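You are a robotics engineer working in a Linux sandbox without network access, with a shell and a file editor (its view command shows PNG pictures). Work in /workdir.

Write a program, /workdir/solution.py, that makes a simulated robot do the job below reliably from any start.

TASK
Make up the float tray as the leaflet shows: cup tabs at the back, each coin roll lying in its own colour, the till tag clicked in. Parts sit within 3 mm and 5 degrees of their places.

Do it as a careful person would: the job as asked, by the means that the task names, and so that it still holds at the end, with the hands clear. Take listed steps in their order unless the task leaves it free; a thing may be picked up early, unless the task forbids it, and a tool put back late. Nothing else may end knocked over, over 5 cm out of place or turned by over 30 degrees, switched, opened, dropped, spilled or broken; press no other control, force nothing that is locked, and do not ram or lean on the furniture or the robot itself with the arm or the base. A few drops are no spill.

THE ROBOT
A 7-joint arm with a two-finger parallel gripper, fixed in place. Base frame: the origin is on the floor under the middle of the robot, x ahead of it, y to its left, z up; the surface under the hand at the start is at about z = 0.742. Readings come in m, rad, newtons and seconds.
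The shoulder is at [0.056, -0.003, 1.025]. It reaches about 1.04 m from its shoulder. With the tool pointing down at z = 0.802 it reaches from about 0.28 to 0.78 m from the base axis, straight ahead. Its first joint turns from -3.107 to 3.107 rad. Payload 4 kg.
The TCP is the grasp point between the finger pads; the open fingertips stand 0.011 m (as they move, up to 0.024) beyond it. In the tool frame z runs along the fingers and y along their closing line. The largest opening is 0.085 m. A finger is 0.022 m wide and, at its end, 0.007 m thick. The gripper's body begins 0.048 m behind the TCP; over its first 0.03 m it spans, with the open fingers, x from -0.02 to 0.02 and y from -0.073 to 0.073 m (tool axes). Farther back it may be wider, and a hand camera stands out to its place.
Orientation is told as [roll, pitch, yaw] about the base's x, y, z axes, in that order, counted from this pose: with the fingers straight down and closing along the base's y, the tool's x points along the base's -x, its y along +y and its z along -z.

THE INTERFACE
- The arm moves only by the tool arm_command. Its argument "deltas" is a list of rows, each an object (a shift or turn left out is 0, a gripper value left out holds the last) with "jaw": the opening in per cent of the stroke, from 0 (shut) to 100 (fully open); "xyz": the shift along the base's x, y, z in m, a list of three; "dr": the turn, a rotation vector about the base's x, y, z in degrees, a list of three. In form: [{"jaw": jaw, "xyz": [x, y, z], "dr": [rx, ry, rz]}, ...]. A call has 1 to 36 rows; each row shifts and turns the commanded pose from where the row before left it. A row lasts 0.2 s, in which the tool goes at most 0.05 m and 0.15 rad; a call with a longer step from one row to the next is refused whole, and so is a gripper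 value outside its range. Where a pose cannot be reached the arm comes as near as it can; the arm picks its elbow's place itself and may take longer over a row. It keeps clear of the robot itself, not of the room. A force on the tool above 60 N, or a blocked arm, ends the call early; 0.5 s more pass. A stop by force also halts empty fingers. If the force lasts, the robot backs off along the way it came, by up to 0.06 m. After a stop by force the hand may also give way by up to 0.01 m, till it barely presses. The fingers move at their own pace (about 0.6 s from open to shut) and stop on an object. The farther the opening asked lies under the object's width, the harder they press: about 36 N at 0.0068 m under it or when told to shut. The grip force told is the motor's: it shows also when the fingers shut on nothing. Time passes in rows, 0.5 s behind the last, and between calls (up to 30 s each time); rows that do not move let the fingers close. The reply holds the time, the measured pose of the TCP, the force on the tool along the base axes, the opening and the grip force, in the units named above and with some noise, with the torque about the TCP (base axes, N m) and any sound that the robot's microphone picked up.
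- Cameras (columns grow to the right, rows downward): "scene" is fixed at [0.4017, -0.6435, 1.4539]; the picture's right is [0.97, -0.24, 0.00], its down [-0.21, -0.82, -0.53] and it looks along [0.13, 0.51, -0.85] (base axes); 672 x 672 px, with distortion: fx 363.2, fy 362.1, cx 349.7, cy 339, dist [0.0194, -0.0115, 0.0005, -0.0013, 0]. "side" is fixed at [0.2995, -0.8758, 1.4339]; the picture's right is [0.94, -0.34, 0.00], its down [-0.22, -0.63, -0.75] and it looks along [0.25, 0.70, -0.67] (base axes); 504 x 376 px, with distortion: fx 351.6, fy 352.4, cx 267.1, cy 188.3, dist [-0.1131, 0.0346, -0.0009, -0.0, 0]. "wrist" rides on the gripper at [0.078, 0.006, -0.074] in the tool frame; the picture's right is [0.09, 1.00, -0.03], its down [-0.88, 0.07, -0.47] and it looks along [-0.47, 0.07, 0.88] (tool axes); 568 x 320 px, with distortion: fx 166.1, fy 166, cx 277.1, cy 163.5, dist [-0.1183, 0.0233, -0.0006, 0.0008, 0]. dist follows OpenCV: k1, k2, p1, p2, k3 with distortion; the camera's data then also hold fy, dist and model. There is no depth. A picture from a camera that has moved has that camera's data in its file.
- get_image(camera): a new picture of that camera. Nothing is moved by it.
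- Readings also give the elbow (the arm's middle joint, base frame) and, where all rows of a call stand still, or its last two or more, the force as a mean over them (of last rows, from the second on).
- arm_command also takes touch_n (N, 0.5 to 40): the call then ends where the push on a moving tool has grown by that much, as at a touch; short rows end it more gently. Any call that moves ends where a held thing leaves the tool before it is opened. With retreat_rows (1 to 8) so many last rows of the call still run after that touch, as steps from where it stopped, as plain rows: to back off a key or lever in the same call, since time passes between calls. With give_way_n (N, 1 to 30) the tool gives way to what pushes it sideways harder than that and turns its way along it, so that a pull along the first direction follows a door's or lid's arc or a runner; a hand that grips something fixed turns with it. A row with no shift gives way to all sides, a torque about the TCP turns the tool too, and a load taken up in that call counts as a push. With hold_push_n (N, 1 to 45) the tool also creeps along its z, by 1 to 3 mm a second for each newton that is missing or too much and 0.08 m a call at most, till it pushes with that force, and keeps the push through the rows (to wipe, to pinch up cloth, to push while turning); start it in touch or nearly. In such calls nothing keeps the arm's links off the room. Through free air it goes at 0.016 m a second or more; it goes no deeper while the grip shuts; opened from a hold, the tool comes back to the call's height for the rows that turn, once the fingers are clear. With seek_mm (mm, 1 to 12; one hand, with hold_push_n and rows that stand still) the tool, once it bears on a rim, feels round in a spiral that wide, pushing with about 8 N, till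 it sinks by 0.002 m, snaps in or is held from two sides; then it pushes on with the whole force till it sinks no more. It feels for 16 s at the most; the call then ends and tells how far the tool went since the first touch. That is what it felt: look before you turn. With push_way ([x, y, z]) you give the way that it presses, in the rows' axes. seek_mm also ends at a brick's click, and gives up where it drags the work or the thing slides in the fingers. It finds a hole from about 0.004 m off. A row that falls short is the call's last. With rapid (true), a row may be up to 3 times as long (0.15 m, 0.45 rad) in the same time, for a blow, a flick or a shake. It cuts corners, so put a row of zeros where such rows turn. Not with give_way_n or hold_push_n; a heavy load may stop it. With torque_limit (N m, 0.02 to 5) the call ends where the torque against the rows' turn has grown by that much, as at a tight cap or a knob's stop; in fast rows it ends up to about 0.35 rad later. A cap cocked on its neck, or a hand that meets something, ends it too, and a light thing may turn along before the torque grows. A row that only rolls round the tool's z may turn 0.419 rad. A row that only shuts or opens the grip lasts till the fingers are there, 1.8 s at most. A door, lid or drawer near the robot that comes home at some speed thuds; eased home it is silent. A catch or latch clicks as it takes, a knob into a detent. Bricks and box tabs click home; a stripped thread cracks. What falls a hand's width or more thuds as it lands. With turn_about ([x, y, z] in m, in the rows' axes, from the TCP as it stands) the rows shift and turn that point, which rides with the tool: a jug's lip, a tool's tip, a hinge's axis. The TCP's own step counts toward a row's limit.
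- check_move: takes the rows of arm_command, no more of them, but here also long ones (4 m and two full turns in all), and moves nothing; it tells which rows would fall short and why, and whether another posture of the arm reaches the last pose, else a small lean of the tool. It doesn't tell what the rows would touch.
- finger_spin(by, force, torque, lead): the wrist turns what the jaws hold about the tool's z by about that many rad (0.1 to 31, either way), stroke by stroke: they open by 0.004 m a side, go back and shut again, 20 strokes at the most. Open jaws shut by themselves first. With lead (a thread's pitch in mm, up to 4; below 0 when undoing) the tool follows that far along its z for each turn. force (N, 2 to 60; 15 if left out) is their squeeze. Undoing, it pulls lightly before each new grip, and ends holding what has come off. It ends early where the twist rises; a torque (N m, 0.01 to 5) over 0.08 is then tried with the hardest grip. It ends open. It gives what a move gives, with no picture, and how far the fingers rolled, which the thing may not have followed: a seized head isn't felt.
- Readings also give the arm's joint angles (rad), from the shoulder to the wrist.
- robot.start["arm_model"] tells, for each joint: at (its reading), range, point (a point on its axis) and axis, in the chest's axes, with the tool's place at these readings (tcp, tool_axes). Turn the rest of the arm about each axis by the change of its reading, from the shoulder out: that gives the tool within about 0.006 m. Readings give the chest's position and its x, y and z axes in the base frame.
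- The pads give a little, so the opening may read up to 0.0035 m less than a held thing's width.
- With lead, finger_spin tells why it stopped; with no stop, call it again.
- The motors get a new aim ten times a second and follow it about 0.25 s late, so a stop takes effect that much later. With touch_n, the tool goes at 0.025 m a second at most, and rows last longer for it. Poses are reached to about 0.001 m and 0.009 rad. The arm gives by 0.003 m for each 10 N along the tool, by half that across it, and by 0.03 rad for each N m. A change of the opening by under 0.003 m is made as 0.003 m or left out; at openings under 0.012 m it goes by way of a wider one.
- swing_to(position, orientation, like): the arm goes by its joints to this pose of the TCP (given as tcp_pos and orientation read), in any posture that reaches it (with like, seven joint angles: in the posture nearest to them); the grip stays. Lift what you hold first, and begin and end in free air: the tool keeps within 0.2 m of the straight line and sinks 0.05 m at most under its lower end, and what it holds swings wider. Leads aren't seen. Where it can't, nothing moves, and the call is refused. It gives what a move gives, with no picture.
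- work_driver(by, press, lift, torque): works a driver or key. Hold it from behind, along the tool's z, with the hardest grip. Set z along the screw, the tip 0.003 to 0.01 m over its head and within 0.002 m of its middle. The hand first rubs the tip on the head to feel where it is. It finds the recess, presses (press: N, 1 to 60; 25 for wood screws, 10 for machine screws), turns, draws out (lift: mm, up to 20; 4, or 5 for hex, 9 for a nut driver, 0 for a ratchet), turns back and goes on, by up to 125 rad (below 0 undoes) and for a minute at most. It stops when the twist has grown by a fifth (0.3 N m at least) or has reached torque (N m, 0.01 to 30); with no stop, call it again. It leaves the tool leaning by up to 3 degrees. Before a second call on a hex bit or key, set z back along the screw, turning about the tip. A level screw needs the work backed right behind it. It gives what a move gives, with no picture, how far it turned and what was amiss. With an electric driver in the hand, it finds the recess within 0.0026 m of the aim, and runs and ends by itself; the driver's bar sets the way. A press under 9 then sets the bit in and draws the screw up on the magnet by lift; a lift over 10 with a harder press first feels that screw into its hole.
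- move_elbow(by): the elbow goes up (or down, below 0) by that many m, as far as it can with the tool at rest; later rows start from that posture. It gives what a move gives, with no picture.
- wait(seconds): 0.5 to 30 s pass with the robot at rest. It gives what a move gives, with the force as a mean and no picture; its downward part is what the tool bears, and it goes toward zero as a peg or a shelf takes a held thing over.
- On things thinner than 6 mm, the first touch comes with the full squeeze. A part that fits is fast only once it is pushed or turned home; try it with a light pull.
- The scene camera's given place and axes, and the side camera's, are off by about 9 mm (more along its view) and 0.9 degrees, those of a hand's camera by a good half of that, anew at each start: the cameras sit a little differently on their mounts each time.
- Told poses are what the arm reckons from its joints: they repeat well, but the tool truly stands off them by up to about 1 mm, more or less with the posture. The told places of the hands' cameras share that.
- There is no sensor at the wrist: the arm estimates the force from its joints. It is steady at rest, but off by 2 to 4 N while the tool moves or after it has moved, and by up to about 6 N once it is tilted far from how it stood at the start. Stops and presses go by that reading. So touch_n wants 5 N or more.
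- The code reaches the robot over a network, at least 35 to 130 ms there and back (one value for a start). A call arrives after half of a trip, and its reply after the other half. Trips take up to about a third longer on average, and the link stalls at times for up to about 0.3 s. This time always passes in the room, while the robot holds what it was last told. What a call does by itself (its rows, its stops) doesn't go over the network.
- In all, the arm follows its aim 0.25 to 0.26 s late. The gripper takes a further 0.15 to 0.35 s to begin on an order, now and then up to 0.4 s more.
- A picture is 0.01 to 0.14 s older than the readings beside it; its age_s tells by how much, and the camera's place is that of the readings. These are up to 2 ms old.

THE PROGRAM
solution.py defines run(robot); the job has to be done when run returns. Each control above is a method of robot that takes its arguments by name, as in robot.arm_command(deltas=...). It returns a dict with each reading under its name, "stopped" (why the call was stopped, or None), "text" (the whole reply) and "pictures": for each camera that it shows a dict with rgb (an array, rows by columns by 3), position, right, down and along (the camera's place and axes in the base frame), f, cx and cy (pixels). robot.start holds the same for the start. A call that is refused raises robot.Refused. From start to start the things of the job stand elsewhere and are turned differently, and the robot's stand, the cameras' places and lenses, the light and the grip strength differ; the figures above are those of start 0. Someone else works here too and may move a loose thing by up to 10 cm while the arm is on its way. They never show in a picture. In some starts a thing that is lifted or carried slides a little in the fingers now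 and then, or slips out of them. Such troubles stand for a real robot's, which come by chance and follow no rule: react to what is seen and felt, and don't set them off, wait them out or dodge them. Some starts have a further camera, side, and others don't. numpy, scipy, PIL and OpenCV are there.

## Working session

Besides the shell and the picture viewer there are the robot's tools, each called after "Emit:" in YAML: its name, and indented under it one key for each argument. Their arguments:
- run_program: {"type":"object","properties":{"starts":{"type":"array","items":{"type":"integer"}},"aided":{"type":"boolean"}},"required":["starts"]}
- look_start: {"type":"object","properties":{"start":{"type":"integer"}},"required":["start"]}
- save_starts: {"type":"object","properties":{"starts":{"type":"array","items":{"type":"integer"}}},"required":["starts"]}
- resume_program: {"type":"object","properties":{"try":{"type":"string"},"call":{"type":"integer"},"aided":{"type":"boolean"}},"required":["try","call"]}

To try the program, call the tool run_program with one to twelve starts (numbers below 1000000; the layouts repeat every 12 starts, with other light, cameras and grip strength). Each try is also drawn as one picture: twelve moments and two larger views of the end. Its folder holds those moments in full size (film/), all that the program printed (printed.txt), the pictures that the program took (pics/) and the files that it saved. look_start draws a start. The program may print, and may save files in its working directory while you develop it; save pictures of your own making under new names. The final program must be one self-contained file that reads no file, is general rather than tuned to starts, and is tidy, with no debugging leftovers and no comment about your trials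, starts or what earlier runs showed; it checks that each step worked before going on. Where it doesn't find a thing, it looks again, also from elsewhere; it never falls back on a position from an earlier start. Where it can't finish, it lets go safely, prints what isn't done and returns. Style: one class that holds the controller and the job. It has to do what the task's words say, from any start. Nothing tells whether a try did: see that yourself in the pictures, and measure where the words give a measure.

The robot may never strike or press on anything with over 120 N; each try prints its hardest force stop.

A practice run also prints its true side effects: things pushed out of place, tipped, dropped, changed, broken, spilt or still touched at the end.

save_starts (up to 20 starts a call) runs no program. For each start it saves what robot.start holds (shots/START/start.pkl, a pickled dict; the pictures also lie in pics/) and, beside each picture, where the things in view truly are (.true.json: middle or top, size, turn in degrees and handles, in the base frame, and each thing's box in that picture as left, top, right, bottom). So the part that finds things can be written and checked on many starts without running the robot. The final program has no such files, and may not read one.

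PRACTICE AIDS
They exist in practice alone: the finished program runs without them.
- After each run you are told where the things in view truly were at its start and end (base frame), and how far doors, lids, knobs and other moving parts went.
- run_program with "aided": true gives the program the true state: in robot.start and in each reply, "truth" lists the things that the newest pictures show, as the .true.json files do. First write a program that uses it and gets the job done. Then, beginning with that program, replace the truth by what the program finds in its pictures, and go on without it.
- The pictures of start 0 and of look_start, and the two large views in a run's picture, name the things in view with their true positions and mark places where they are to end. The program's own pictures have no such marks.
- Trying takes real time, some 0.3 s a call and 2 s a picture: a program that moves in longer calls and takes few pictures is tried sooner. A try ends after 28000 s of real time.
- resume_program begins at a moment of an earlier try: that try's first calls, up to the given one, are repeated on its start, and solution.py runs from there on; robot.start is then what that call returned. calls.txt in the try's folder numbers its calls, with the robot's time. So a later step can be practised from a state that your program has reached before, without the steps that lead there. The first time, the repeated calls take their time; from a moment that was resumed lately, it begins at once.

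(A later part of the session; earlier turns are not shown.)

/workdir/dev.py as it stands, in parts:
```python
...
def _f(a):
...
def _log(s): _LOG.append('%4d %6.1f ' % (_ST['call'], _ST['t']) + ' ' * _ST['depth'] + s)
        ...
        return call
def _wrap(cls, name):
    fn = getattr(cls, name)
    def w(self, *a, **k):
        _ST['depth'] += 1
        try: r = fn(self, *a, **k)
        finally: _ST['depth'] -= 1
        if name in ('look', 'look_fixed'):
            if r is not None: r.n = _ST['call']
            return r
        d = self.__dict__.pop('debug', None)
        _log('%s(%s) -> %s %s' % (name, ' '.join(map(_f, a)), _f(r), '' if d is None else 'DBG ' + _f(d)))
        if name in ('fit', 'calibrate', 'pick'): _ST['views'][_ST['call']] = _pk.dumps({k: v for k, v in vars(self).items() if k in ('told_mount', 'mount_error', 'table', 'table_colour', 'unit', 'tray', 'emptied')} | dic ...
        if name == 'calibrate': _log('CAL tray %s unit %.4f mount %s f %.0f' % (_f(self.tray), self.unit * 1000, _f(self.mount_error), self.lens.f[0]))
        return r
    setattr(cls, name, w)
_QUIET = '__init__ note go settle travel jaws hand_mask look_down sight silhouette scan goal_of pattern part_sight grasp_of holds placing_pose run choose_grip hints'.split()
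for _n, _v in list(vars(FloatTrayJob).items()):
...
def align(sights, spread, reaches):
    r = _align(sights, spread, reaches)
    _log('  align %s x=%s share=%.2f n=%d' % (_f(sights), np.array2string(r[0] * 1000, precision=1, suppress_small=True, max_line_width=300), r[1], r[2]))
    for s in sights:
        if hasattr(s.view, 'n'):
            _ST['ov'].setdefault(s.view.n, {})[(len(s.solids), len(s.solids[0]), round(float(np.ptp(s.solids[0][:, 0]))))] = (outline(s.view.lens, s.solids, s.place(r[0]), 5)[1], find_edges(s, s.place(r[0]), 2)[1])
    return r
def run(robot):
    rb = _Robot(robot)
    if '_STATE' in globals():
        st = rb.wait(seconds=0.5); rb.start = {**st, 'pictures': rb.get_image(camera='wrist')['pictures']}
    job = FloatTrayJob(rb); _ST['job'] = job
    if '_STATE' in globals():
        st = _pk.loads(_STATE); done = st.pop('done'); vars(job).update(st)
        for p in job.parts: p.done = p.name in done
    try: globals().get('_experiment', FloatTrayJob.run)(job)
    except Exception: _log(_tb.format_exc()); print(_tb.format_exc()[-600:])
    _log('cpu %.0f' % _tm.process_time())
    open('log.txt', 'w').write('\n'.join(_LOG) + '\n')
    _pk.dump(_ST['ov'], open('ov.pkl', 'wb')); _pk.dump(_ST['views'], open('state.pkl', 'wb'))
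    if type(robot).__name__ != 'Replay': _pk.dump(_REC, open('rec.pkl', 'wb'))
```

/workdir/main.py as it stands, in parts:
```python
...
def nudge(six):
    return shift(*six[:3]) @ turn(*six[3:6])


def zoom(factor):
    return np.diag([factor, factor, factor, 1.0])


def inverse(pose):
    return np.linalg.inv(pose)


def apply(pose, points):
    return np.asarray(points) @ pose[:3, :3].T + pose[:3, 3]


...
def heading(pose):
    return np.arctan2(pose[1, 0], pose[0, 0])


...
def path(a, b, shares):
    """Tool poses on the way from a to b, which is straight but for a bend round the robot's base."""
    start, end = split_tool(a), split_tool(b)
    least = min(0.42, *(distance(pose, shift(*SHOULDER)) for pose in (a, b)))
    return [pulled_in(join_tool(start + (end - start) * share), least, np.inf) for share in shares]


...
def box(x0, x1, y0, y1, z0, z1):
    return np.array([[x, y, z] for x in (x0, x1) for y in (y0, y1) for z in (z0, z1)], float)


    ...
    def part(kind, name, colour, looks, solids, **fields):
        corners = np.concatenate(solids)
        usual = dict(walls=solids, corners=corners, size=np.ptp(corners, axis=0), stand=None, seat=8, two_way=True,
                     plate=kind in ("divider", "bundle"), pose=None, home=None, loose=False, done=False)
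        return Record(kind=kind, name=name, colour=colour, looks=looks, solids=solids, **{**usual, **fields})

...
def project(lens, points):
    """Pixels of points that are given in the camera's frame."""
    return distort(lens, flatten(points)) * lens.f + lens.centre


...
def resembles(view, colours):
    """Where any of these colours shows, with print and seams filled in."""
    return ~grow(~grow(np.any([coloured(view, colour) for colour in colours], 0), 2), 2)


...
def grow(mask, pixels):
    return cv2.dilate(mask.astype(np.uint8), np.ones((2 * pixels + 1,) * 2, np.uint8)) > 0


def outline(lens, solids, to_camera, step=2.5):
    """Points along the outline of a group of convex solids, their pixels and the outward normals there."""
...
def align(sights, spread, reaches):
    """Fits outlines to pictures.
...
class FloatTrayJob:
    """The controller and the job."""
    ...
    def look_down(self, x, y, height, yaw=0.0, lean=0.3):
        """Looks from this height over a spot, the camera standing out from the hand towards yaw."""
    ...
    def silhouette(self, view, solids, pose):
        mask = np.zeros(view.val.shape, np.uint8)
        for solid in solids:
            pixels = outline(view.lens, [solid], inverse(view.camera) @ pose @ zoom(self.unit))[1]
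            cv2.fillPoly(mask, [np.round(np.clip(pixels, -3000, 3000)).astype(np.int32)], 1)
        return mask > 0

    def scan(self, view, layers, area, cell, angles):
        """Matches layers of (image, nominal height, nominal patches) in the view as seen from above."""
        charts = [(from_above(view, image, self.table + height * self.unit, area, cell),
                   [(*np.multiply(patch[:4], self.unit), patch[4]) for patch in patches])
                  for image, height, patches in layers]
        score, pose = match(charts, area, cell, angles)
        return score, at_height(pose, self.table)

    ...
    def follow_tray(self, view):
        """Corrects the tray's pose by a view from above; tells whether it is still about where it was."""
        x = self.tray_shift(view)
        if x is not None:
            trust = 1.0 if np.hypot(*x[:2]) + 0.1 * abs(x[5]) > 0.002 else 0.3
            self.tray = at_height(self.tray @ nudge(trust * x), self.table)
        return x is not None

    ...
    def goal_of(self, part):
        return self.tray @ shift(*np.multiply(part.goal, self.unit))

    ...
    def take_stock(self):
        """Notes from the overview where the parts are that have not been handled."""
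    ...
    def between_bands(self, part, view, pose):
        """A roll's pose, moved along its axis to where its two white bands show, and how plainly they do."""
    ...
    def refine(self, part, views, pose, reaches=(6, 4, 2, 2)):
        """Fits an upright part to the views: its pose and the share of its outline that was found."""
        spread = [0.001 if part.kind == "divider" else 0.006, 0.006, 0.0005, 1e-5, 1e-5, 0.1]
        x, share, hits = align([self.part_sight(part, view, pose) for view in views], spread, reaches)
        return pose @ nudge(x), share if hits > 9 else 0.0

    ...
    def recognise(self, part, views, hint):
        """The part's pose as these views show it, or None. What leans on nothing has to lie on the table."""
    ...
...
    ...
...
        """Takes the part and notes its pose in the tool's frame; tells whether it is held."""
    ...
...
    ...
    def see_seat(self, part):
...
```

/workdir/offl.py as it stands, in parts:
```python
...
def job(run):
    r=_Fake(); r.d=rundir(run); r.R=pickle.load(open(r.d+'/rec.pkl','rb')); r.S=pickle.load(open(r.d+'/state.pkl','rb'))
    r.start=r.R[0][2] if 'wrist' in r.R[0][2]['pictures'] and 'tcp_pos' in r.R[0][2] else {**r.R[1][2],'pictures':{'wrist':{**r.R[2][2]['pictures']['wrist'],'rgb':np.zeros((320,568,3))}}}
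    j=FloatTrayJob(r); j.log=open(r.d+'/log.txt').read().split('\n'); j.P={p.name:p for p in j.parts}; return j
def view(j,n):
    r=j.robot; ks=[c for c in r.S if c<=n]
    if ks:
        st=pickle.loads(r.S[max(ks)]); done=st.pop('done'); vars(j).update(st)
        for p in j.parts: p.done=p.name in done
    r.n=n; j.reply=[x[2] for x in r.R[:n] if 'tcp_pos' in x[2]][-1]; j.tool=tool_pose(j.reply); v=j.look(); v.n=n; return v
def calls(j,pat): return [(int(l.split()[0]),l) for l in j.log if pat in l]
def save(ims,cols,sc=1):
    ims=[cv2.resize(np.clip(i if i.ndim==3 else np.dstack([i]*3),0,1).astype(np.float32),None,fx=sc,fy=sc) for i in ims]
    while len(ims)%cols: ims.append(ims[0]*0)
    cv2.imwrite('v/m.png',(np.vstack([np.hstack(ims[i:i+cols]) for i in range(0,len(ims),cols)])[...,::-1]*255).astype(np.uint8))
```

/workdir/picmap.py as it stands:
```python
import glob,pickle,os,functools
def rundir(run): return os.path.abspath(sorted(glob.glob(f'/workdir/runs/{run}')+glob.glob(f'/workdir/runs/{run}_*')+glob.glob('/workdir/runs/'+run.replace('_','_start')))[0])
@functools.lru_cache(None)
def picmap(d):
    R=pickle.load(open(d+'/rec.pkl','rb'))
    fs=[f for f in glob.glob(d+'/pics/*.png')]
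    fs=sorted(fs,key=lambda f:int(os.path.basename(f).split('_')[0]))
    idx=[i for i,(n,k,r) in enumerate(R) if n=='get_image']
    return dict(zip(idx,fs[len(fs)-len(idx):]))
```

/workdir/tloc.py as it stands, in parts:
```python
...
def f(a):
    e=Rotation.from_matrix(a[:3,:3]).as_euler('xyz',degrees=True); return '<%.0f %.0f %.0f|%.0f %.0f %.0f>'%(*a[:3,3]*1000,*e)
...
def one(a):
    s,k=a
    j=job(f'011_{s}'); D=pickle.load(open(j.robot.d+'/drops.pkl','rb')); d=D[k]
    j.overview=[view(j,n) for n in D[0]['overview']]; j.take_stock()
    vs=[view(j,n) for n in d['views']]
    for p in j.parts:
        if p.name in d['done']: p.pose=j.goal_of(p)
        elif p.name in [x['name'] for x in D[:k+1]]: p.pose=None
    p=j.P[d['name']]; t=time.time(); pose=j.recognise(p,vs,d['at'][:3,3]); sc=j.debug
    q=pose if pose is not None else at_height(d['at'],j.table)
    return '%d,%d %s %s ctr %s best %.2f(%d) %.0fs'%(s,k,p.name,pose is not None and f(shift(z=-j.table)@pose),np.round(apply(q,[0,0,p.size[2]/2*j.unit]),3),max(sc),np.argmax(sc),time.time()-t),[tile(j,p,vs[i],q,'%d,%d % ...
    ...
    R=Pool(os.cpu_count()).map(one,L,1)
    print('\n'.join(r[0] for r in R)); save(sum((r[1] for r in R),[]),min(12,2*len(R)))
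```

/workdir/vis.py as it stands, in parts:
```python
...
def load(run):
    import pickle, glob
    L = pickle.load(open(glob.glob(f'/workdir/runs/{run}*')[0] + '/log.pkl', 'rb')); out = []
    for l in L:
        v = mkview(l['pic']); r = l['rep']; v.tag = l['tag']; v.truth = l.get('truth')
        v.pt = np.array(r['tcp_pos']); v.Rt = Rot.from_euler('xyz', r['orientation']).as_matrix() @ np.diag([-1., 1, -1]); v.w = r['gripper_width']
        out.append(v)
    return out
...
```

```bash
            for spare in (0.009 if part.kind == "roll" else 0.013, 0.005):
                opening = max(0.013, (width + spare / 2 + depth * np.sin(swing)) / np.cos(swing) + spare / 2)
                edge = apply(foot, [0, 0, height])
                under = edge - apply(raised, edge - [0, up * (opening - width - spare) / 2 * (swing > 0), 0])
                yield Record(entry=shift(*under) @ raised @ tool, final=raised @ tool, held=inverse(tool), width=width,
                             opening=opening, shut=0, effort=abs(lean) + swing ** 2 / 2 + 0.5 * (spare < 0.006))

    def other_grips(self, part):
        """Grips by the other handles, gentle and never deeper than the part's underside."""
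        lowest = apply(part.pose, part.corners * self.unit)[:, 2].min() + 0.0005
        for rank, (point, axis, width) in enumerate(part.handles[1:]):
            width *= self.unit
            for side, lean in product((0, np.pi), np.radians(np.arange(0, 360, 15))):
                tool = (part.pose @ shift(*np.multiply(point, self.unit)) @ CLOSING[axis] @ turn(z=side) @ turn(y=lean)
                        @ shift(z=fingertip(width) - 0.007) @ DOWN)
                tips = apply(tool, [[-0.011, 0, fingertip(width)], [0.011, 0, fingertip(width)]])[:, 2].min()
                tool = inverse(part.pose) @ shift(z=max(0, lowest - tips)) @ tool
                for spare in (0.013, 0.006):
                    yield Record(entry=tool, final=tool, held=inverse(tool), width=width, shut=width - 0.004,
                                 opening=np.clip(width + spare, 0.013, WIDE_OPEN), effort=0.15 * rank + 0.5 * (spare < 0.01))

    def strain(self, tool, opening, things):
        """How awkward a tool pose is; infinite if the arm cannot take it or the hand has no room there."""
        tilt = np.arccos(np.clip(-tool[2, 2], -1, 1))
        wrist = tool @ shift(z=-HAND_LENGTH)
        if tilt > 1.15 or wrist_twist(tool) > 2.85 - tilt / 2 or wrist[0, 3] > max(0.70, tool[0, 3] + 0.02):
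            return np.inf
        if not (within_reach(tool) and within_reach(shift(z=0.035) @ tool)):
            return np.inf
        room = gap(hand(tool, opening), things + blocks(shift(z=self.table), [slab(0.01, 0.01, -2, -1)]))
        return np.inf if room < -0.003 else tilt ** 2 + 0.1 * wrist_twist(tool) ** 2 + 400 * max(0, 0.0005 - room)

    def find_table_edge(self):
        """The table's front edge to the right of the robot, as a pose whose x runs in over the table, or None."""
        if self.table_edge is None:
            view = self.look_down(0.33, -0.40, 0.28, -0.8)
            top = resembles(view, ("table",)) & ~grow(abs(cv2.Laplacian(cv2.blur(view.val, (3, 3)), -1)) > 0.03, 1)
            step = [(0, 20, -110, 110, 1.0), (-20, 0, -110, 110, -1.0)]
            score, pose = self.scan(view, [(top, 0, step)], (0.08, 0.42, -0.56, -0.28), 0.001, np.radians(np.arange(-30, 30)))
            self.debug = score
            self.table_edge = pose if score > 0.3 else None
        return self.table_edge

    def rests(self, part, things):
        """Poses from which the part is easier to take: a plate jutting over the table's edge, the others upright."""
        if part.plate:
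            if self.find_table_edge() is None:
                return []
            inward = shift(x=0.8 * part.size[2] * self.unit - 0.006)
            return [self.at_rest(part, self.table_edge @ inward @ turn(y=-np.pi / 2) @ turn(z=k * np.pi / 2)) for k in (1, -1)]
        homes = [each.home[:2, 3] for each in self.parts if each.kind == "cup" and each.home is not None]
        spots = [shift(*(a + b) / 2, self.table) for a, b in combinations_with_replacement(homes + [self.tray[:2, 3] - [0.15, 0]], 2)]
        spot = max(spots, key=lambda spot: min(0.1, gap(blocks(spot, [slab(0.001, 0.001, 0, 0.1)]), things))
                   - 0.2 * abs(distance(spot, shift(*SHOULDER)) - 0.56))
        faces = [np.eye(4)] if part.pose[2, 2] > -0.6 else [turn(*np.pi / 2 * k * axis) for k in (1, -1) for axis in np.eye(3)[:2]]
        return [self.at_rest(part, spot @ turn(z=yaw) @ face) for yaw in np.radians(np.arange(0, 360, 30)) for face in faces]

    def obstacles(self, part):
        top = shift(0.2, 0, self.table) if self.table_edge is None else self.table_edge
        return self.surroundings(part) + blocks(top, [box(0, 1, -2, 2, -0.05, 0)])

    def plan(self, part):
        """The easiest grip, with the rest that it takes the part to if not to the tray; None if there is none."""
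        things = self.obstacles(part)
        beside = things + blocks(part.pose, part.walls, self.unit)
        options = []
        for grip in self.usual_grips(part):
            effort = grip.effort + self.strain(part.pose @ grip.entry, grip.opening, beside if part.loose else things[-1:])
            if effort < min([np.inf] + [option[0] for option in options]):
                effort += self.strain(self.placing_pose(part, grip.held), grip.width, things if part.loose else things[-1:])
                options.append((effort, grip, None))
        if not any(option[0] < 1.6 + part.plate for option in options):
            grips = [(grip.effort + self.strain(part.pose @ grip.entry, grip.opening, beside), grip) for grip in self.other_grips(part)]
            for (effort, grip), rest in product(sorted(grips, key=lambda each: each[0])[:40], self.rests(part, things[:-1])):
                effort += 1.5 + self.strain(rest @ inverse(grip.held), grip.opening, things) + 0.1 * abs(heading(rest))
                options.append((effort, grip, rest))
        effort, grip, rest = min(options, key=lambda option: option[0], default=(np.inf, None, None))
        self.debug = effort
        return Record(**vars(grip), rest=rest) if effort < np.inf else None

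    # ------------------------------------------------------------ handling parts

    def holds(self, part):
        return max(0.0008, part.grip.width - 0.006) < self.reply["gripper_width"] < part.grip.width + 0.004

    def pick(self, part, grip):
        """Takes the part and notes its pose in the tool's frame; tells whether it is held."""
        depth = FINGERTIP - apply(inverse(grip.entry), part.corners * self.unit)[:, 2].min()
        back = min(depth, 0.04) + 0.012
        if not self.travel(part.pose @ grip.entry @ shift(z=-back), grip.opening):
            return False
        if not part.loose:
            view = self.look()
            (latest, share), (joint, joint_share) = (self.refine(part, views + [view], part.pose, (3, 2)) for views in ([], part.views))
            if share < 0.3 or joint_share < 0.7 * share:
                return False
            part.pose = joint
        entry, final = part.pose @ grip.entry, part.pose @ grip.final
        self.settle(entry @ shift(z=0.006 - back))
        self.go(entry, step=0.003, touch_n=7)
        if (inverse(entry) @ self.tool)[2, 3] > -0.003:
            if not np.allclose(entry, final):
                self.go(final, step=0.004)
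            part.grip, part.loose, part.done = grip, True, False
            self.jaws(grip.shut)
            if self.holds(part):
                off = inverse(self.tool) @ final
                part.held = shift(off[0, 3], 0, off[2, 3]) @ turn(y=rotvec(off)[1]) @ grip.held
                self.carrying = part
                self.go(shift(z=0.03) @ self.aim, step=0.008)
                return True
            self.jaws(grip.opening)
        self.go(self.aim @ shift(z=-back), step=0.01)
        return False

    def let_go(self, spare):
        self.carrying = None
        self.jaws(max(0.013, self.reply["gripper_width"] + spare))
        self.go(self.aim @ shift(z=-0.03), step=0.006)

    def set_down(self, part, rest):
        """Puts the held part down by feel."""
        tool = rest @ inverse(part.held)
        if self.travel(shift(z=0.025) @ tool):
            self.settle(shift(z=0.022) @ tool)
        if self.go(at_height(self.aim, tool[2, 3] - 0.001), step=0.003, touch_n=7) or (self.tool - tool)[2, 3] < 0.004:
            part.pose = at_height(part.pose, rest[2, 3])
        self.let_go(part.grip.opening - part.grip.width)

    def measure_divider(self, part):
        """Finds the far end of the held divider against the dark tray."""
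        part.held = part.held @ turn(z=np.pi * (part.held[0, 0] < 0))
        over = self.aim
        along = np.arange(20, 150, 0.25)
        for back in (0.055, 0.10, 0.015):
            self.go(over @ part.held @ shift(x=-back) @ inverse(part.held))
            view = self.look()
            to_camera = inverse(view.camera) @ view.tool @ part.held @ zoom(self.unit)
            lines = np.array([[[x, y, part.size[2]] for x in along] for y in (-0.7, 0, 0.7, -8, 8)])
            light = sample(np.where(self.lens.sharp, view.val, 1), project(self.lens, apply(to_camera, lines)))
            edge, flanks = light[:3].mean(0), light[3:].min(0)
            ends = np.flatnonzero((edge < (np.percentile(edge, 85) + np.percentile(flanks, 20)) / 2))
            if len(ends) and ends[0] > 16 and flanks[ends[0] - 16] < 0.55:
                part.held = part.held @ shift(x=(along[ends[0]] - part.size[0] / 2) * self.unit)
                break
        self.debug = part.held
        return view

    def check_hold(self, part, view):
        """Corrects the part's pose in the hand by this view."""
        pivot = inverse(part.held) @ shift(z=FINGERTIP - 0.006)
        sight = self.part_sight(part, view, view.tool @ part.held, pivot)
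        spread = [0.003, 0.0005, 0.002, 0.004, 0.04, 0.004] if part.colour else [0.0005, 0.0005, 1e-4, 1e-4, 1e-3, 0.004]
        x, share, hits = align([sight], spread, [8, 5, 3, 2])
        if share > 0.4 and hits > 15:
            part.held = part.held @ pivot @ nudge(x * [1, 0, 1, 1, 1, 1]) @ inverse(pivot)

    def placing_pose(self, part, held):
        goal = self.goal_of(part)
        ways = [goal, goal @ turn(z=np.pi)] if part.two_way else [goal]
        pose = min((way @ inverse(held) for way in ways), key=wrist_twist)
        if part.kind == "roll":
            # only the thin tips of the fingers fit between a roll and its cup
            tips = apply(pose, [[-0.011, 0, FINGERTIP], [0.011, 0, FINGERTIP]])[:, 2].min()
            pose = shift(z=self.table + CUP_RIM * self.unit - 0.004 - tips) @ pose
        return pose

    def press_home(self):
        """Presses down, harder each time, till the click is heard."""
        rest = [{"xyz": [0, 0, 0]}] * 8
        for force in (12, 25, 42):
            self.note(self.robot.arm_command(deltas=rest, hold_push_n=force, push_way=[0, 0, -1]))
            if self.clicked:
                break
        self.note(self.robot.arm_command(deltas=rest, hold_push_n=2, push_way=[0, 0, -1]))
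        self.aim = self.tool.copy()

    def lower_in(self, part, rise, aside):
        """Lowers the part by feel, taking up the arm's error on the last stretch; returns how far it fell short."""
        pose = aside @ self.placing_pose(part, part.held)
        self.settle(shift(z=rise) @ pose)
        if self.go(shift(z=0.007) @ pose, step=0.003, touch_n=7):
            if part.kind == "roll":
                view = self.look()
                part.held = inverse(view.tool) @ self.between_bands(part, view, view.tool @ part.held)[0]
                pose = aside @ self.placing_pose(part, part.held)
            if part.colour:
                self.aim = self.tool.copy()
            self.go(shift(z=0 if part.colour else -0.002) @ pose, step=0.002, touch_n=7)
        return (self.tool - pose)[2, 3]

    def place(self, part):
        """Carries the held part to the tray and sets it in; tells whether it went in, and holds on to it if not."""
        rise = {"divider": 46, "bundle": 74, "cup": 54, "roll": 36, "tag": 24}[part.kind] * self.unit
        self.travel(shift(z=rise) @ self.placing_pose(part, part.held), stay_high=True)
        for dx, dy in [(0, 0), (0, 0), (1.5, 0), (-1.5, 0), (0, 1.5), (0, -1.5), (3.5, 0), (-3.5, 0)]:
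            if part.kind == "divider":
                self.go(shift(z=rise + 0.01) @ self.placing_pose(part, part.held))
            view = self.measure_divider(part) if part.kind == "divider" else self.look()
            if part.kind != "roll":
                self.check_hold(part, view)
            if self.tray_shift(view) is None:
                self.refind_tray()
                self.travel(shift(z=rise) @ self.placing_pose(part, part.held), stay_high=True)
            self.clicked = False
            short = self.lower_in(part, rise, shift(*apply(turn(z=heading(self.aim)), [dx * MM, dy * MM, 0])))
            if short < (0.012 if part.kind == "tag" else 0.006):
                if part.kind == "tag":
                    self.press_home()
                self.let_go(0.0014 if part.kind == "roll" else 0.003)
                return True
            self.go(shift(z=rise + 0.02 - short) @ self.aim, step=0.01)
        return False

    def put_finger_on(self, top):
        """Brings the shut fingertips down on a spot till they touch; tells whether they came near it."""
        tips = min((top @ turn(z=side) @ DOWN for side in (0, np.pi)), key=wrist_twist)
        tips[:3, :3] = lean_to_reach(shift(z=0.06) @ tips)[:3, :3]
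        tool = tips @ shift(z=-FINGERTIP)
        if not self.travel(shift(z=0.02) @ tool, opening=0):
            return False
        self.settle(shift(z=0.012) @ tool)
        self.go(shift(z=-0.003) @ tool, step=0.001, touch_n=5)
        return True

    def slide(self, top, way, angle=0.0, step=0.001):
        """Moves and turns a thing under the shut fingertips."""
        if self.put_finger_on(top):
            self.go(shift(*way) @ self.aim @ turn(z=-angle), step=step, hold_push_n=5)
            self.aim = self.tool.copy()
            self.go(shift(z=0.012) @ self.aim, step=0.002)

    def drag_clear(self, part):
        """Draws a part that cannot be gripped to where it has more room and is nearer."""
        things = self.surroundings(part)
        middle = apply(part.pose, [0, 0, part.size[2] / 2 * self.unit])

        def merit(way):
            room = sum(min(0.04, gap(blocks(shift(*way * k) @ part.pose, part.walls, self.unit), things)) for k in (0.4, 1))
            return room - 0.3 * abs(distance(shift(*middle + way), shift(*SHOULDER)) - 0.55)

        way = max((apply(turn(z=angle), [0.04, 0, 0]) for angle in np.radians(np.arange(0, 360, 20))), key=merit)
        above = apply(zoom(1 / self.unit) @ inverse(part.pose), middle + [0, 0, 0.2])
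        drop = min(0.2, *(entry(above, -part.pose[2, :3], wall) * self.unit for wall in part.walls))
        self.slide(shift(*middle + [0, 0, 0.2 - drop]) @ turn(z=heading(part.pose)), way, step=0.003)

    # ------------------------------------------------------------ the job

    def misfit(self, part):
        """How far the part is shifted and turned from its place."""
        off = inverse(self.goal_of(part)) @ part.pose
        return off[:3, 3], rotvec(off @ turn(z=np.pi * (part.two_way and off[0, 0] < 0)))

    def near_seat(self, part):
        offset, angles = self.misfit(part)
        play = {"bundle": (0.025, 0.007, 0.005), "roll": (0.016, 0.012, 0.008), "tag": (0.005, 0.005, 0.012)}
        return all(abs(offset) < play.get(part.kind, 0.005)) and all(abs(angles) < (0.3 if part.kind == "roll" else 0.15))

    def see_seat(self, part):
        """Looks down on the part's place in the tray; tells whether the part shows there, and notes its pose."""
        goal = self.goal_of(part)
        view = self.look_down(*apply(goal, [0.05 if part.kind == "tag" else 0.01, 0, 0])[:2], 0.2, heading(goal))
        self.follow_tray(view)
        pose, share = self.refine(part, [view], self.goal_of(part), (8, 5, 3, 2))
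        self.debug = (inverse(self.goal_of(part)) @ pose, share)
        if part.kind == "roll":
            pose, plain = self.between_bands(part, view, pose)
            self.debug = (inverse(self.goal_of(part)) @ pose, share, plain)
            share *= plain > 0.02
        if share > 0.33:
            part.pose = pose
        return share > 0.33

    def work_on(self, part, tolerance):
        """Does the next thing that a part of known pose needs; tells whether its pose is still known afterwards."""
        offset, angles = self.misfit(part)
        top = part.pose @ shift(z=part.size[2] * self.unit)
        if self.near_seat(part):
            if part.kind == "tag" and not self.clicked and self.put_finger_on(top @ turn(z=np.pi / 2)):
                self.press_home()
            if not part.colour or (np.hypot(*offset[:2]) < tolerance and abs(angles[2]) < 30 * tolerance):
                part.done = True
                return True
            if part.kind == "roll":
                # a rolling thing goes half as far as the finger on its top
                x, y = (self.tray[:3, :2] * offset[:2]).T
                self.slide(shift(*y / 2) @ top, -x - 2 * y, -angles[2] * (abs(angles[2]) > 0.04))
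                return self.see_seat(part)
        grip, source = self.plan(part), part.pose
        if grip is None:
            part.loose = True
            self.drag_clear(part)
        elif self.pick(part, grip):
            if grip.rest is None and self.place(part):
                return self.see_seat(part)
            self.set_down(part, grip.rest if grip.rest is not None else self.way_back(part, source))
        return False

    def way_back(self, part, source):
        """Where a part that would not go in can be put down."""
        things = self.obstacles(part)
        rests = [part.home @ turn(z=side) for side in (0, np.pi)] if part.stand is not None and part.home is not None else self.rests(part, things[:-1])
        return min(rests, key=lambda rest: self.strain(rest @ inverse(part.held), part.grip.width, things[-1:]), default=source)

    def fit(self, part):
        known = False
        for attempt in range(12):
            if part.done or not (known or self.find(part)):
                return
            try:
                known = self.work_on(part, min(0.0017 + 0.0001 * attempt, 0.0028))
            except self.Slipped:
                known = False

    def review(self):
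        """Looks over the tray; a coloured part that no longer shows in its place counts as not done."""
        view = self.look_down(*self.tray[:2, 3], 0.33, heading(self.tray))
        if self.follow_tray(view):
            for part in self.parts:
                if part.done and part.colour:
                    top = slab(*part.size[:2], *[part.solids[0][:, 2].max()] * 2)
                    part.done = resembles(view, part.looks)[self.silhouette(view, [top], part.pose)].mean() > 0.5

    def make_up_tray(self):
        self.take_posture()
        if not (self.calibrate() or self.calibrate()):
            print("The float tray was not found.")
            return
        for kind in ("divider", "bundle", "cup", "roll", "tag"):
            if kind != "bundle":
                self.survey()
            for _ in range(2):
                cups = [part.colour for part in self.parts if part.kind == "cup" and part.done]
                waiting = [part for part in self.parts if part.kind == kind and not part.done
                           and (kind != "roll" or part.colour in cups)]
                for part in waiting:
                    self.fit(part)
                if waiting:
                    self.review()

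    def run(self):
        try:
            self.make_up_tray()
        except Exception as trouble:
            print(f"Stopped early: {trouble!r}")
            self.debug = trouble
            raise
        missing = [part.name for part in self.parts if not part.done]
        print("Not done: " + ", ".join(missing) if missing else "The float tray is made up.")


def run(robot):
    FloatTrayJob(robot).run()
E
python3 edit2.py && python3 - <<'E'
s=open('/workdir/main.py').read()
s=s.replace('''# ---------------------------------------------------------------- the kit
''','''CLOSING = {"x": turn(z=np.pi / 2), "y": np.eye(4), "z": turn(x=np.pi / 2)}
LEANS = sorted({k * angle for angle in (*np.arange(0, 0.6, 0.04), 0.6, 0.7, 0.8, 0.9) for k in (1, -1)}, key=abs)


# ---------------------------------------------------------------- the kit
''',1)
s=s.replace("gap(hand(tool, opening), things + blocks(shift(z=self.table), [slab(0.01, 0.01, -2, -1)]))","gap(hand(tool, opening), things)")
open('/workdir/main.py','w').write(s)
E
python3 -c "import main, scipy; print(scipy.__version__)"; wc -l main.py
```

```text
1.16.1
1456 main.py
```

```bash
cd /workdir && python3 - <<'E'
s=open('main.py').read()
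s=s.replace('''                return self.see_seat(part)
            self.set_down(''','''                return (part.kind == "tag" and self.clicked) or self.see_seat(part)
            self.set_down(''')
open('main.py','w').write(s)
d=open('dev.py').read()
d=d.replace("'tray', 'emptied')} | dict(done=[p.name for p in self.parts if p.done or (name == 'fit' and r and p is a[0])]))","'tray', 'table_edge')} | dict(done=[p.name for p in self.parts if p.done], ps=[{k: getattr(p, k) for k in ('pose', 'home', 'loose')} for p in self.parts]))")
d=d.replace("if name in ('fit', 'calibrate', 'pick'):","if name in ('fit', 'calibrate', 'pick', 'survey', 'work_on', 'locate'):")
d=d.replace("done = st.pop('done'); vars(job).update(st)","done = st.pop('done'); [vars(p).update(q) for p, q in zip(job.parts, st.pop('ps', []))]; vars(job).update(st)")
d=d.replace("choose_grip hints'","free_level keep_elbow_up surroundings weigh votes_at propose agreement at_rest polish right_way_up usual_grips other_grips strain obstacles misfit near_seat rests make_up_tray slot_dividers take_stock'")
d=d.replace("""        try: r = fn(self, *a, **k)
""","""        try: r = fn(self, *a, **k)
        except FloatTrayJob.Slipped:
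            _log('SLIPPED in %s(%s) %s' % (name, ' '.join(map(_f, a)), _f(getattr(a[0], 'pose', '')) if a else '')); _save(self); raise
""")
i=d.index("        if name in ('fit', 'calibrate'"); j=d.index('\n',i)
line=d[i:j]; head,body=line.split("): ",1)
d=d[:i]+head+"): _save(self)"+d[j:]
d=d.replace("def _wrap(","def _save(self): "+body+"\ndef _wrap(")
d=d.replace("""    _log('  align %s""","""    if list(reaches) == [5, 3, 2] and len(sights) > 1: return r
    _log('  align %s""")
d=d.replace("""        d = self.__dict__.pop('debug', None)
""","""        d = self.__dict__.pop('debug', None)
        if name == 'recognise' and r is not None:
            for v in a[1]: _ST['ov'].setdefault(v.n, {})['rec'] = (outline(v.lens, a[0].solids, inverse(v.camera) @ r @ zoom(self.unit), 5)[1], None)
""")
open('dev.py','w').write(d)
o=open('offl.py').read()
o=o.replace("done=st.pop('done'); vars(j).update(st)","done=st.pop('done'); [vars(p).update(q) for p,q in zip(j.parts,st.pop('ps',[]))]; vars(j).update(st)")
open('offl.py','w').write(o)
E
cat > tedge.py <<'E'
from offl import *
ims=[]
for s in range(12):
    j=job(f'011_{s}'); n=int(calls(j,'EDGE')[0][1].split('[v')[1].split()[0]); v=view(j,n)
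    j.look_down=lambda *a:v
    e=j.find_table_edge(); print(s,round(j.debug,2),e is not None and (np.round(e[:2,3],3),round(np.degrees(heading(e)))))
    im=np.clip(v.rgb*.7,0,1).copy()
    if e is not None:
        for q in project(v.lens,apply(inverse(v.camera)@e,[[0,y,0] for y in np.arange(-.11,.111,.02)])): cv2.circle(im,tuple(np.round(q).astype(int).tolist()),1,(1,0,0),-1)
    ims.append(im)
save(ims,4,.62)
E
python3 tedge.py
cat > tband.py <<'E'
from offl import *
import re
for run in ('010_1','010_2','010_4','010_6','010_7','010_9','008_0','008_3'):
    j=job(run); out={'cup':[],'roll':[]}
    for n,l in calls(j,' see_seat('):
        name=l.split('see_seat(')[1].split(')')[0]; c,k=name.split()
        if k not in out: continue
        v=view(j,n); j.follow_tray(v); p=j.P[c+' roll']
        pose,share=j.refine(p,[v],j.goal_of(p),(8,5,3,2)); pl=j.between_bands(p,v,pose)[1]
        out[k].append('%s%.2f/%.3f'%(c[0],share,pl))
    for k in out: print(run,k,' '.join(out[k]).replace('0.','.'))
E
python3 tband.py
```

```text
0 0.71 (array([ 0.155, -0.397]), -10)
1 0.87 (array([ 0.197, -0.389]), 0)
2 0.55 (array([ 0.131, -0.392]), -14)
3 0.85 (array([ 0.186, -0.442]), 0)
4 0.76 (array([ 0.162, -0.436]), -2)
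5 0.67 (array([ 0.152, -0.427]), -9)
6 0.74 (array([ 0.196, -0.398]), 0)
7 0.7 (array([ 0.16 , -0.412]), -6)
8 0.89 (array([ 0.194, -0.455]), 1)
9 0.5 (array([ 0.134, -0.42 ]), -9)
10 0.83 (array([ 0.193, -0.396]), -1)
11 0.64 (array([ 0.153, -0.427]), -8)
010_1 cup p.47/.084 r.53/.049 y.43/.036 g.51/.097 b.47/.052 o.47/.045
010_1 roll p.74/.536 r.78/.440 y.86/.374 y.59/.429 g.69/.600 b.83/.514 b.76/.600 o.72/.389
010_2 cup p.31/.022 r.45/.026 y.39/.029 g.61/.059 b.46/.055 o.37/.031
010_2 roll p.77/.396 r.80/.294 r.86/.309 y.81/.246 g.77/.450 b.73/.478 b.82/.424 b.80/.446 o.61/.268 o.72/.248
010_4 cup p.37/.066 r.38/.039 y.36/.011 g.49/.050 b.31/.039 o.42/.036
010_4 roll p.74/.336 p.71/.319 r.64/.397 r.79/.414 y.69/.251 g.80/.386 b.68/.485 b.73/.484 o.66/.372 o.82/.380
010_6 cup r.51/.019 y.35/.023 g.53/.015 b.50/.019 o.46/.017
010_6 roll p.79/.273 r.74/.370 y.67/.259 g.66/.358 b.51/.452 b.72/.422 o.69/.244
010_7 cup r.56/.036 y.45/.023 g.73/.043 b.33/.018 o.38/.009
010_7 roll p.73/.252 r.65/.339 y.70/.208 g.59/.293 b.62/.446 o.64/.168
010_9 cup p.56/.018 r.45/.036 y.26/.031 g.62/.077 b.46/.053 o.55/.024
010_9 roll p.90/.403 r.79/.547 r.85/.522 y.76/.247 y.78/.282 g.49/.638 g.55/.363 g.74/.357 b.67/.676 o.78/.411 o.74/.324
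008_0 cup 
008_0 roll 
008_3 cup 
008_3 roll 
```

View /workdir/v/m.png

```text
The path /workdir/v/m.png does not exist. Please provide a valid path.
```

```bash
cd /workdir && sed -i 's/share \*= plain > 0.02/share *= plain > 0.12/; s/top = shift(0.2, 0, self.table) if/top = shift(0.1, 0, self.table) if/' main.py && python3 tedge.py >/dev/null
```

```text
(no output)
```

View /workdir/v/m.png

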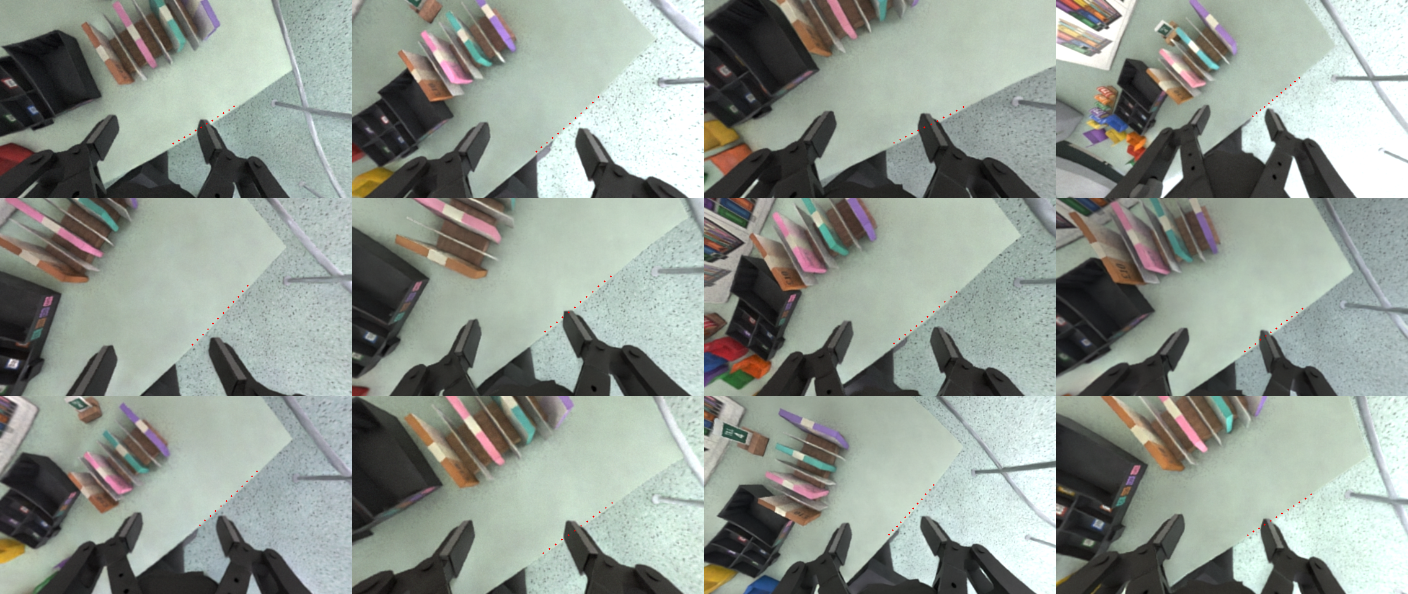

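```bash
cd /workdir && python3 - <<'E'
s=open('main.py').read()
i=s.index("            view = self.look_down(0.33, -0.40"); j=s.index("        return self.table_edge\n")
s=s[:i]+'''            view = self.look_down(0.20, -0.48, 0.24, -1.3, 0.1)
            top = resembles(view, ("table",)) & ~grow(abs(cv2.Laplacian(cv2.blur(view.val, (3, 3)), -1)) > 0.03, 1)
            step = [(0, 20, -110, 110, 1.0), (-20, 0, -110, 110, -1.0)]
            score, pose = self.scan(view, [(top, 0, step)], (0.04, 0.36, -0.60, -0.36), 0.002, np.radians(np.arange(-30, 30, 2)))
            strip = [box(0, 50, -100, 100, -0.01, 0)]
            unlike = np.linalg.norm(view.rgb - np.median(view.rgb[self.silhouette(view, strip, pose)], 0), axis=2)
            sight = self.sight(view, strip, -np.minimum(unlike, 0.15), pose, ~top)
            x, _, hits = align([sight], [0.004, 1e-5, 1e-5, 1e-5, 1e-5, 0.02], [6, 4, 3])
            self.debug = score
            self.table_edge = pose @ nudge(x) if score > 0.25 and hits > 12 else None
'''+s[j:]
open('main.py','w').write(s)
t=open('tloc.py').read()
i=t.index("    j.overview="); k=t.index("    q=pose if")
t=t[:i]+'''    c=f'{j.robot.d}/stock.pkl'
    if not os.path.exists(c):
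        j.overview=[view(j,n) for n in D[0]['overview']]; j.take_stock(); pickle.dump([(p.pose,p.home) for p in j.parts],open(c,'wb'))
    for p,(a,b) in zip(j.parts,pickle.load(open(c,'rb'))): p.pose,p.home=a,b
    vs=[view(j,n) for n in d['views']]
    homes=[p.home for p in j.parts[:3]]
    for p in j.parts[:3]:
        L=calls(j,' pick('+p.name)
        xy=np.array([float(x) for x in L[0][1].split('<')[1].split()[:2]])/1000 if L else homes[0][:2,3]
        p.home=p.pose=homes.pop(int(np.argmin([np.linalg.norm(h[:2,3]-xy) for h in homes])))
    for p in j.parts:
        p.done=p.name in d['done']
        if p.done: p.pose=j.goal_of(p); p.loose=True
        elif p.name in [x['name'] for x in D[:k+1]]: p.pose=None; p.loose=True
    p=j.P[d['name']]; t=time.time(); j.follow_tray(vs[0]); pose=j.recognise(p,vs,d['at']); sc=j.debug
'''+t[k:]
open('tloc.py','w').write(t)
E
sed -i 's/    ims.append(im)/    c=project(v.lens,apply(inverse(v.camera)@e,[0,0,0])); ims.append(cv2.getRectSubPix(im,(110,90),tuple(map(float,c))))/; s/save(ims,4,.62)/save(ims,6,2)/' tedge.py; python3 tedge.py | tr '\n' ';'; cp v/m.png v/e.png; OMP_NUM_THREADS=1 python3 tloc.py divider tag
```

```text
0 0.72 (array([ 0.13 , -0.505]), -10);1 0.83 (array([ 0.2 , -0.47]), 2);2 0.56 (array([ 0.104, -0.485]), -14);3 0.82 (array([ 0.188, -0.478]), -2);4 0.75 (array([ 0.156, -0.474]), -2);5 0.66 (array([ 0.139, -0.479]), -9);6 0.69 (array([ 0.192, -0.484]), 1);7 0.8 (array([ 0.144, -0.505]), -6);8 0.89 (array([ 0.191, -0.47 ]), 1);9 0.49 False;0,0 divider 2 <489 -318 2|-90 -0 -20> ctr [ 0.498 -0.296  0.743] best 0.62(5) 3s
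2,4 till tag False ctr [ 0.5   -0.076  0.761] best -0.00(0) 3s
3,0 divider 1 False ctr [ 0.474 -0.328  0.775] best -0.01(4) 3s
3,3 till tag <803 -254 19|90 -0 4> ctr [ 0.805 -0.279  0.77 ] best 0.24(10) 3s
4,2 till tag False ctr [ 0.65  -0.298  0.772] best -0.27(5) 3s
5,2 till tag <519 -134 38|-16 12 -83> ctr [ 0.526 -0.138  0.809] best 0.22(2) 3s
6,0 divider 1 <722 -119 0|-0 -0 -85> ctr [ 0.722 -0.119  0.773] best 0.25(4) 3s
6,1 till tag <726 -88 0|-0 -0 -167> ctr [ 0.726 -0.088  0.774] best 0.18(11) 3s
7,0 divider 2 <513 -429 8|-0 -0 -20> ctr [ 0.513 -0.429  0.766] best 0.66(0) 1s
7,4 till tag False ctr [ 0.612 -0.331  0.759] best -0.14(6) 3s
8,4 till tag <742 -125 -0|-0 -0 -156> ctr [ 0.742 -0.125  0.763] best 0.23(1) 3s
9,0 divider 2 <743 -336 0|0 0 -97> ctr [ 0.743 -0.336  0.76 ] best 0.29(10) 3s
9,4 till tag <621 -250 32|-73 -2 87> ctr [ 0.596 -0.249  0.775] best 0.09(10) 3s
10,0 divider 1 <505 -294 8|-0 0 15> ctr [ 0.505 -0.294  0.772] best 0.58(0) 1s
10,3 till tag False ctr [ 0.722 -0.256  0.765] best -0.11(13) 3s
11,4 till tag <806 -637 19|-90 0 -105> ctr [ 0.831 -0.644  0.752] best 0.13(5) 3sTraceback (most recent call last):
  File "/workdir/tedge.py", line 10, in <module>
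    c=project(v.lens,apply(inverse(v.camera)@e,[0,0,0])); ims.append(cv2.getRectSubPix(im,(110,90),tuple(map(float,c))))
                           ~~~~~~~~~~~~~~~~~^~
ValueError: matmul: Input operand 1 does not have enough dimensions (has 0, gufunc core with signature (n?,k),(k,m?)->(n?,m?) requires 1)
cp: cannot stat 'v/m.png': No such file or directory
```

View /workdir/v/e.png

```text
The path /workdir/v/e.png does not exist. Please provide a valid path.
```

View /workdir/v/m.png

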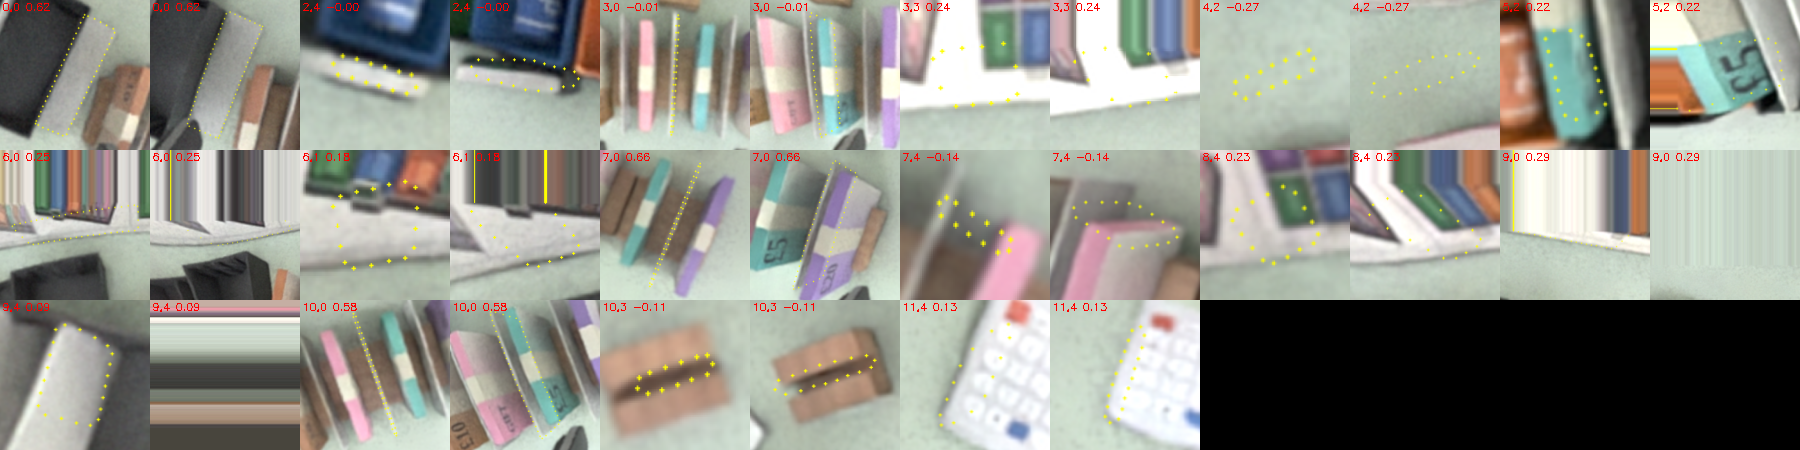

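```bash
cd /workdir && python3 - <<'E'
t=open('tloc.py').read()
t=t.replace("    q=pose if","""    if os.environ.get('M'):
        out=[]
        for v in [vs[int(i)] for i in os.environ['M']]:
            c=tuple(map(float,project(v.lens,apply(inverse(v.camera),[*d['at'][:2,3],j.table+.02])))); r=int(v.lens.f[0]*.5)
            for im in (np.clip(v.rgb*.75,0,1),np.dstack([(v.votes+1)/2]*3)): out.append(cv2.resize(cv2.getRectSubPix(np.float32(im),(2*r,2*r),c),(190,190)))
        cv2.putText(out[0],'%d,%d'%(s,k),(2,12),0,.45,(1,0,0),1)
        return '',out
    q=pose if""")
t=t.replace("min(12,2*len(R))","min(8 if os.environ.get('M') else 12,2*len(R))")
open('tloc.py','w').write(t)
E
M=0 OMP_NUM_THREADS=1 python3 tloc.py tag 6,0 9,0 >/dev/null
```

```text
(no output)
```

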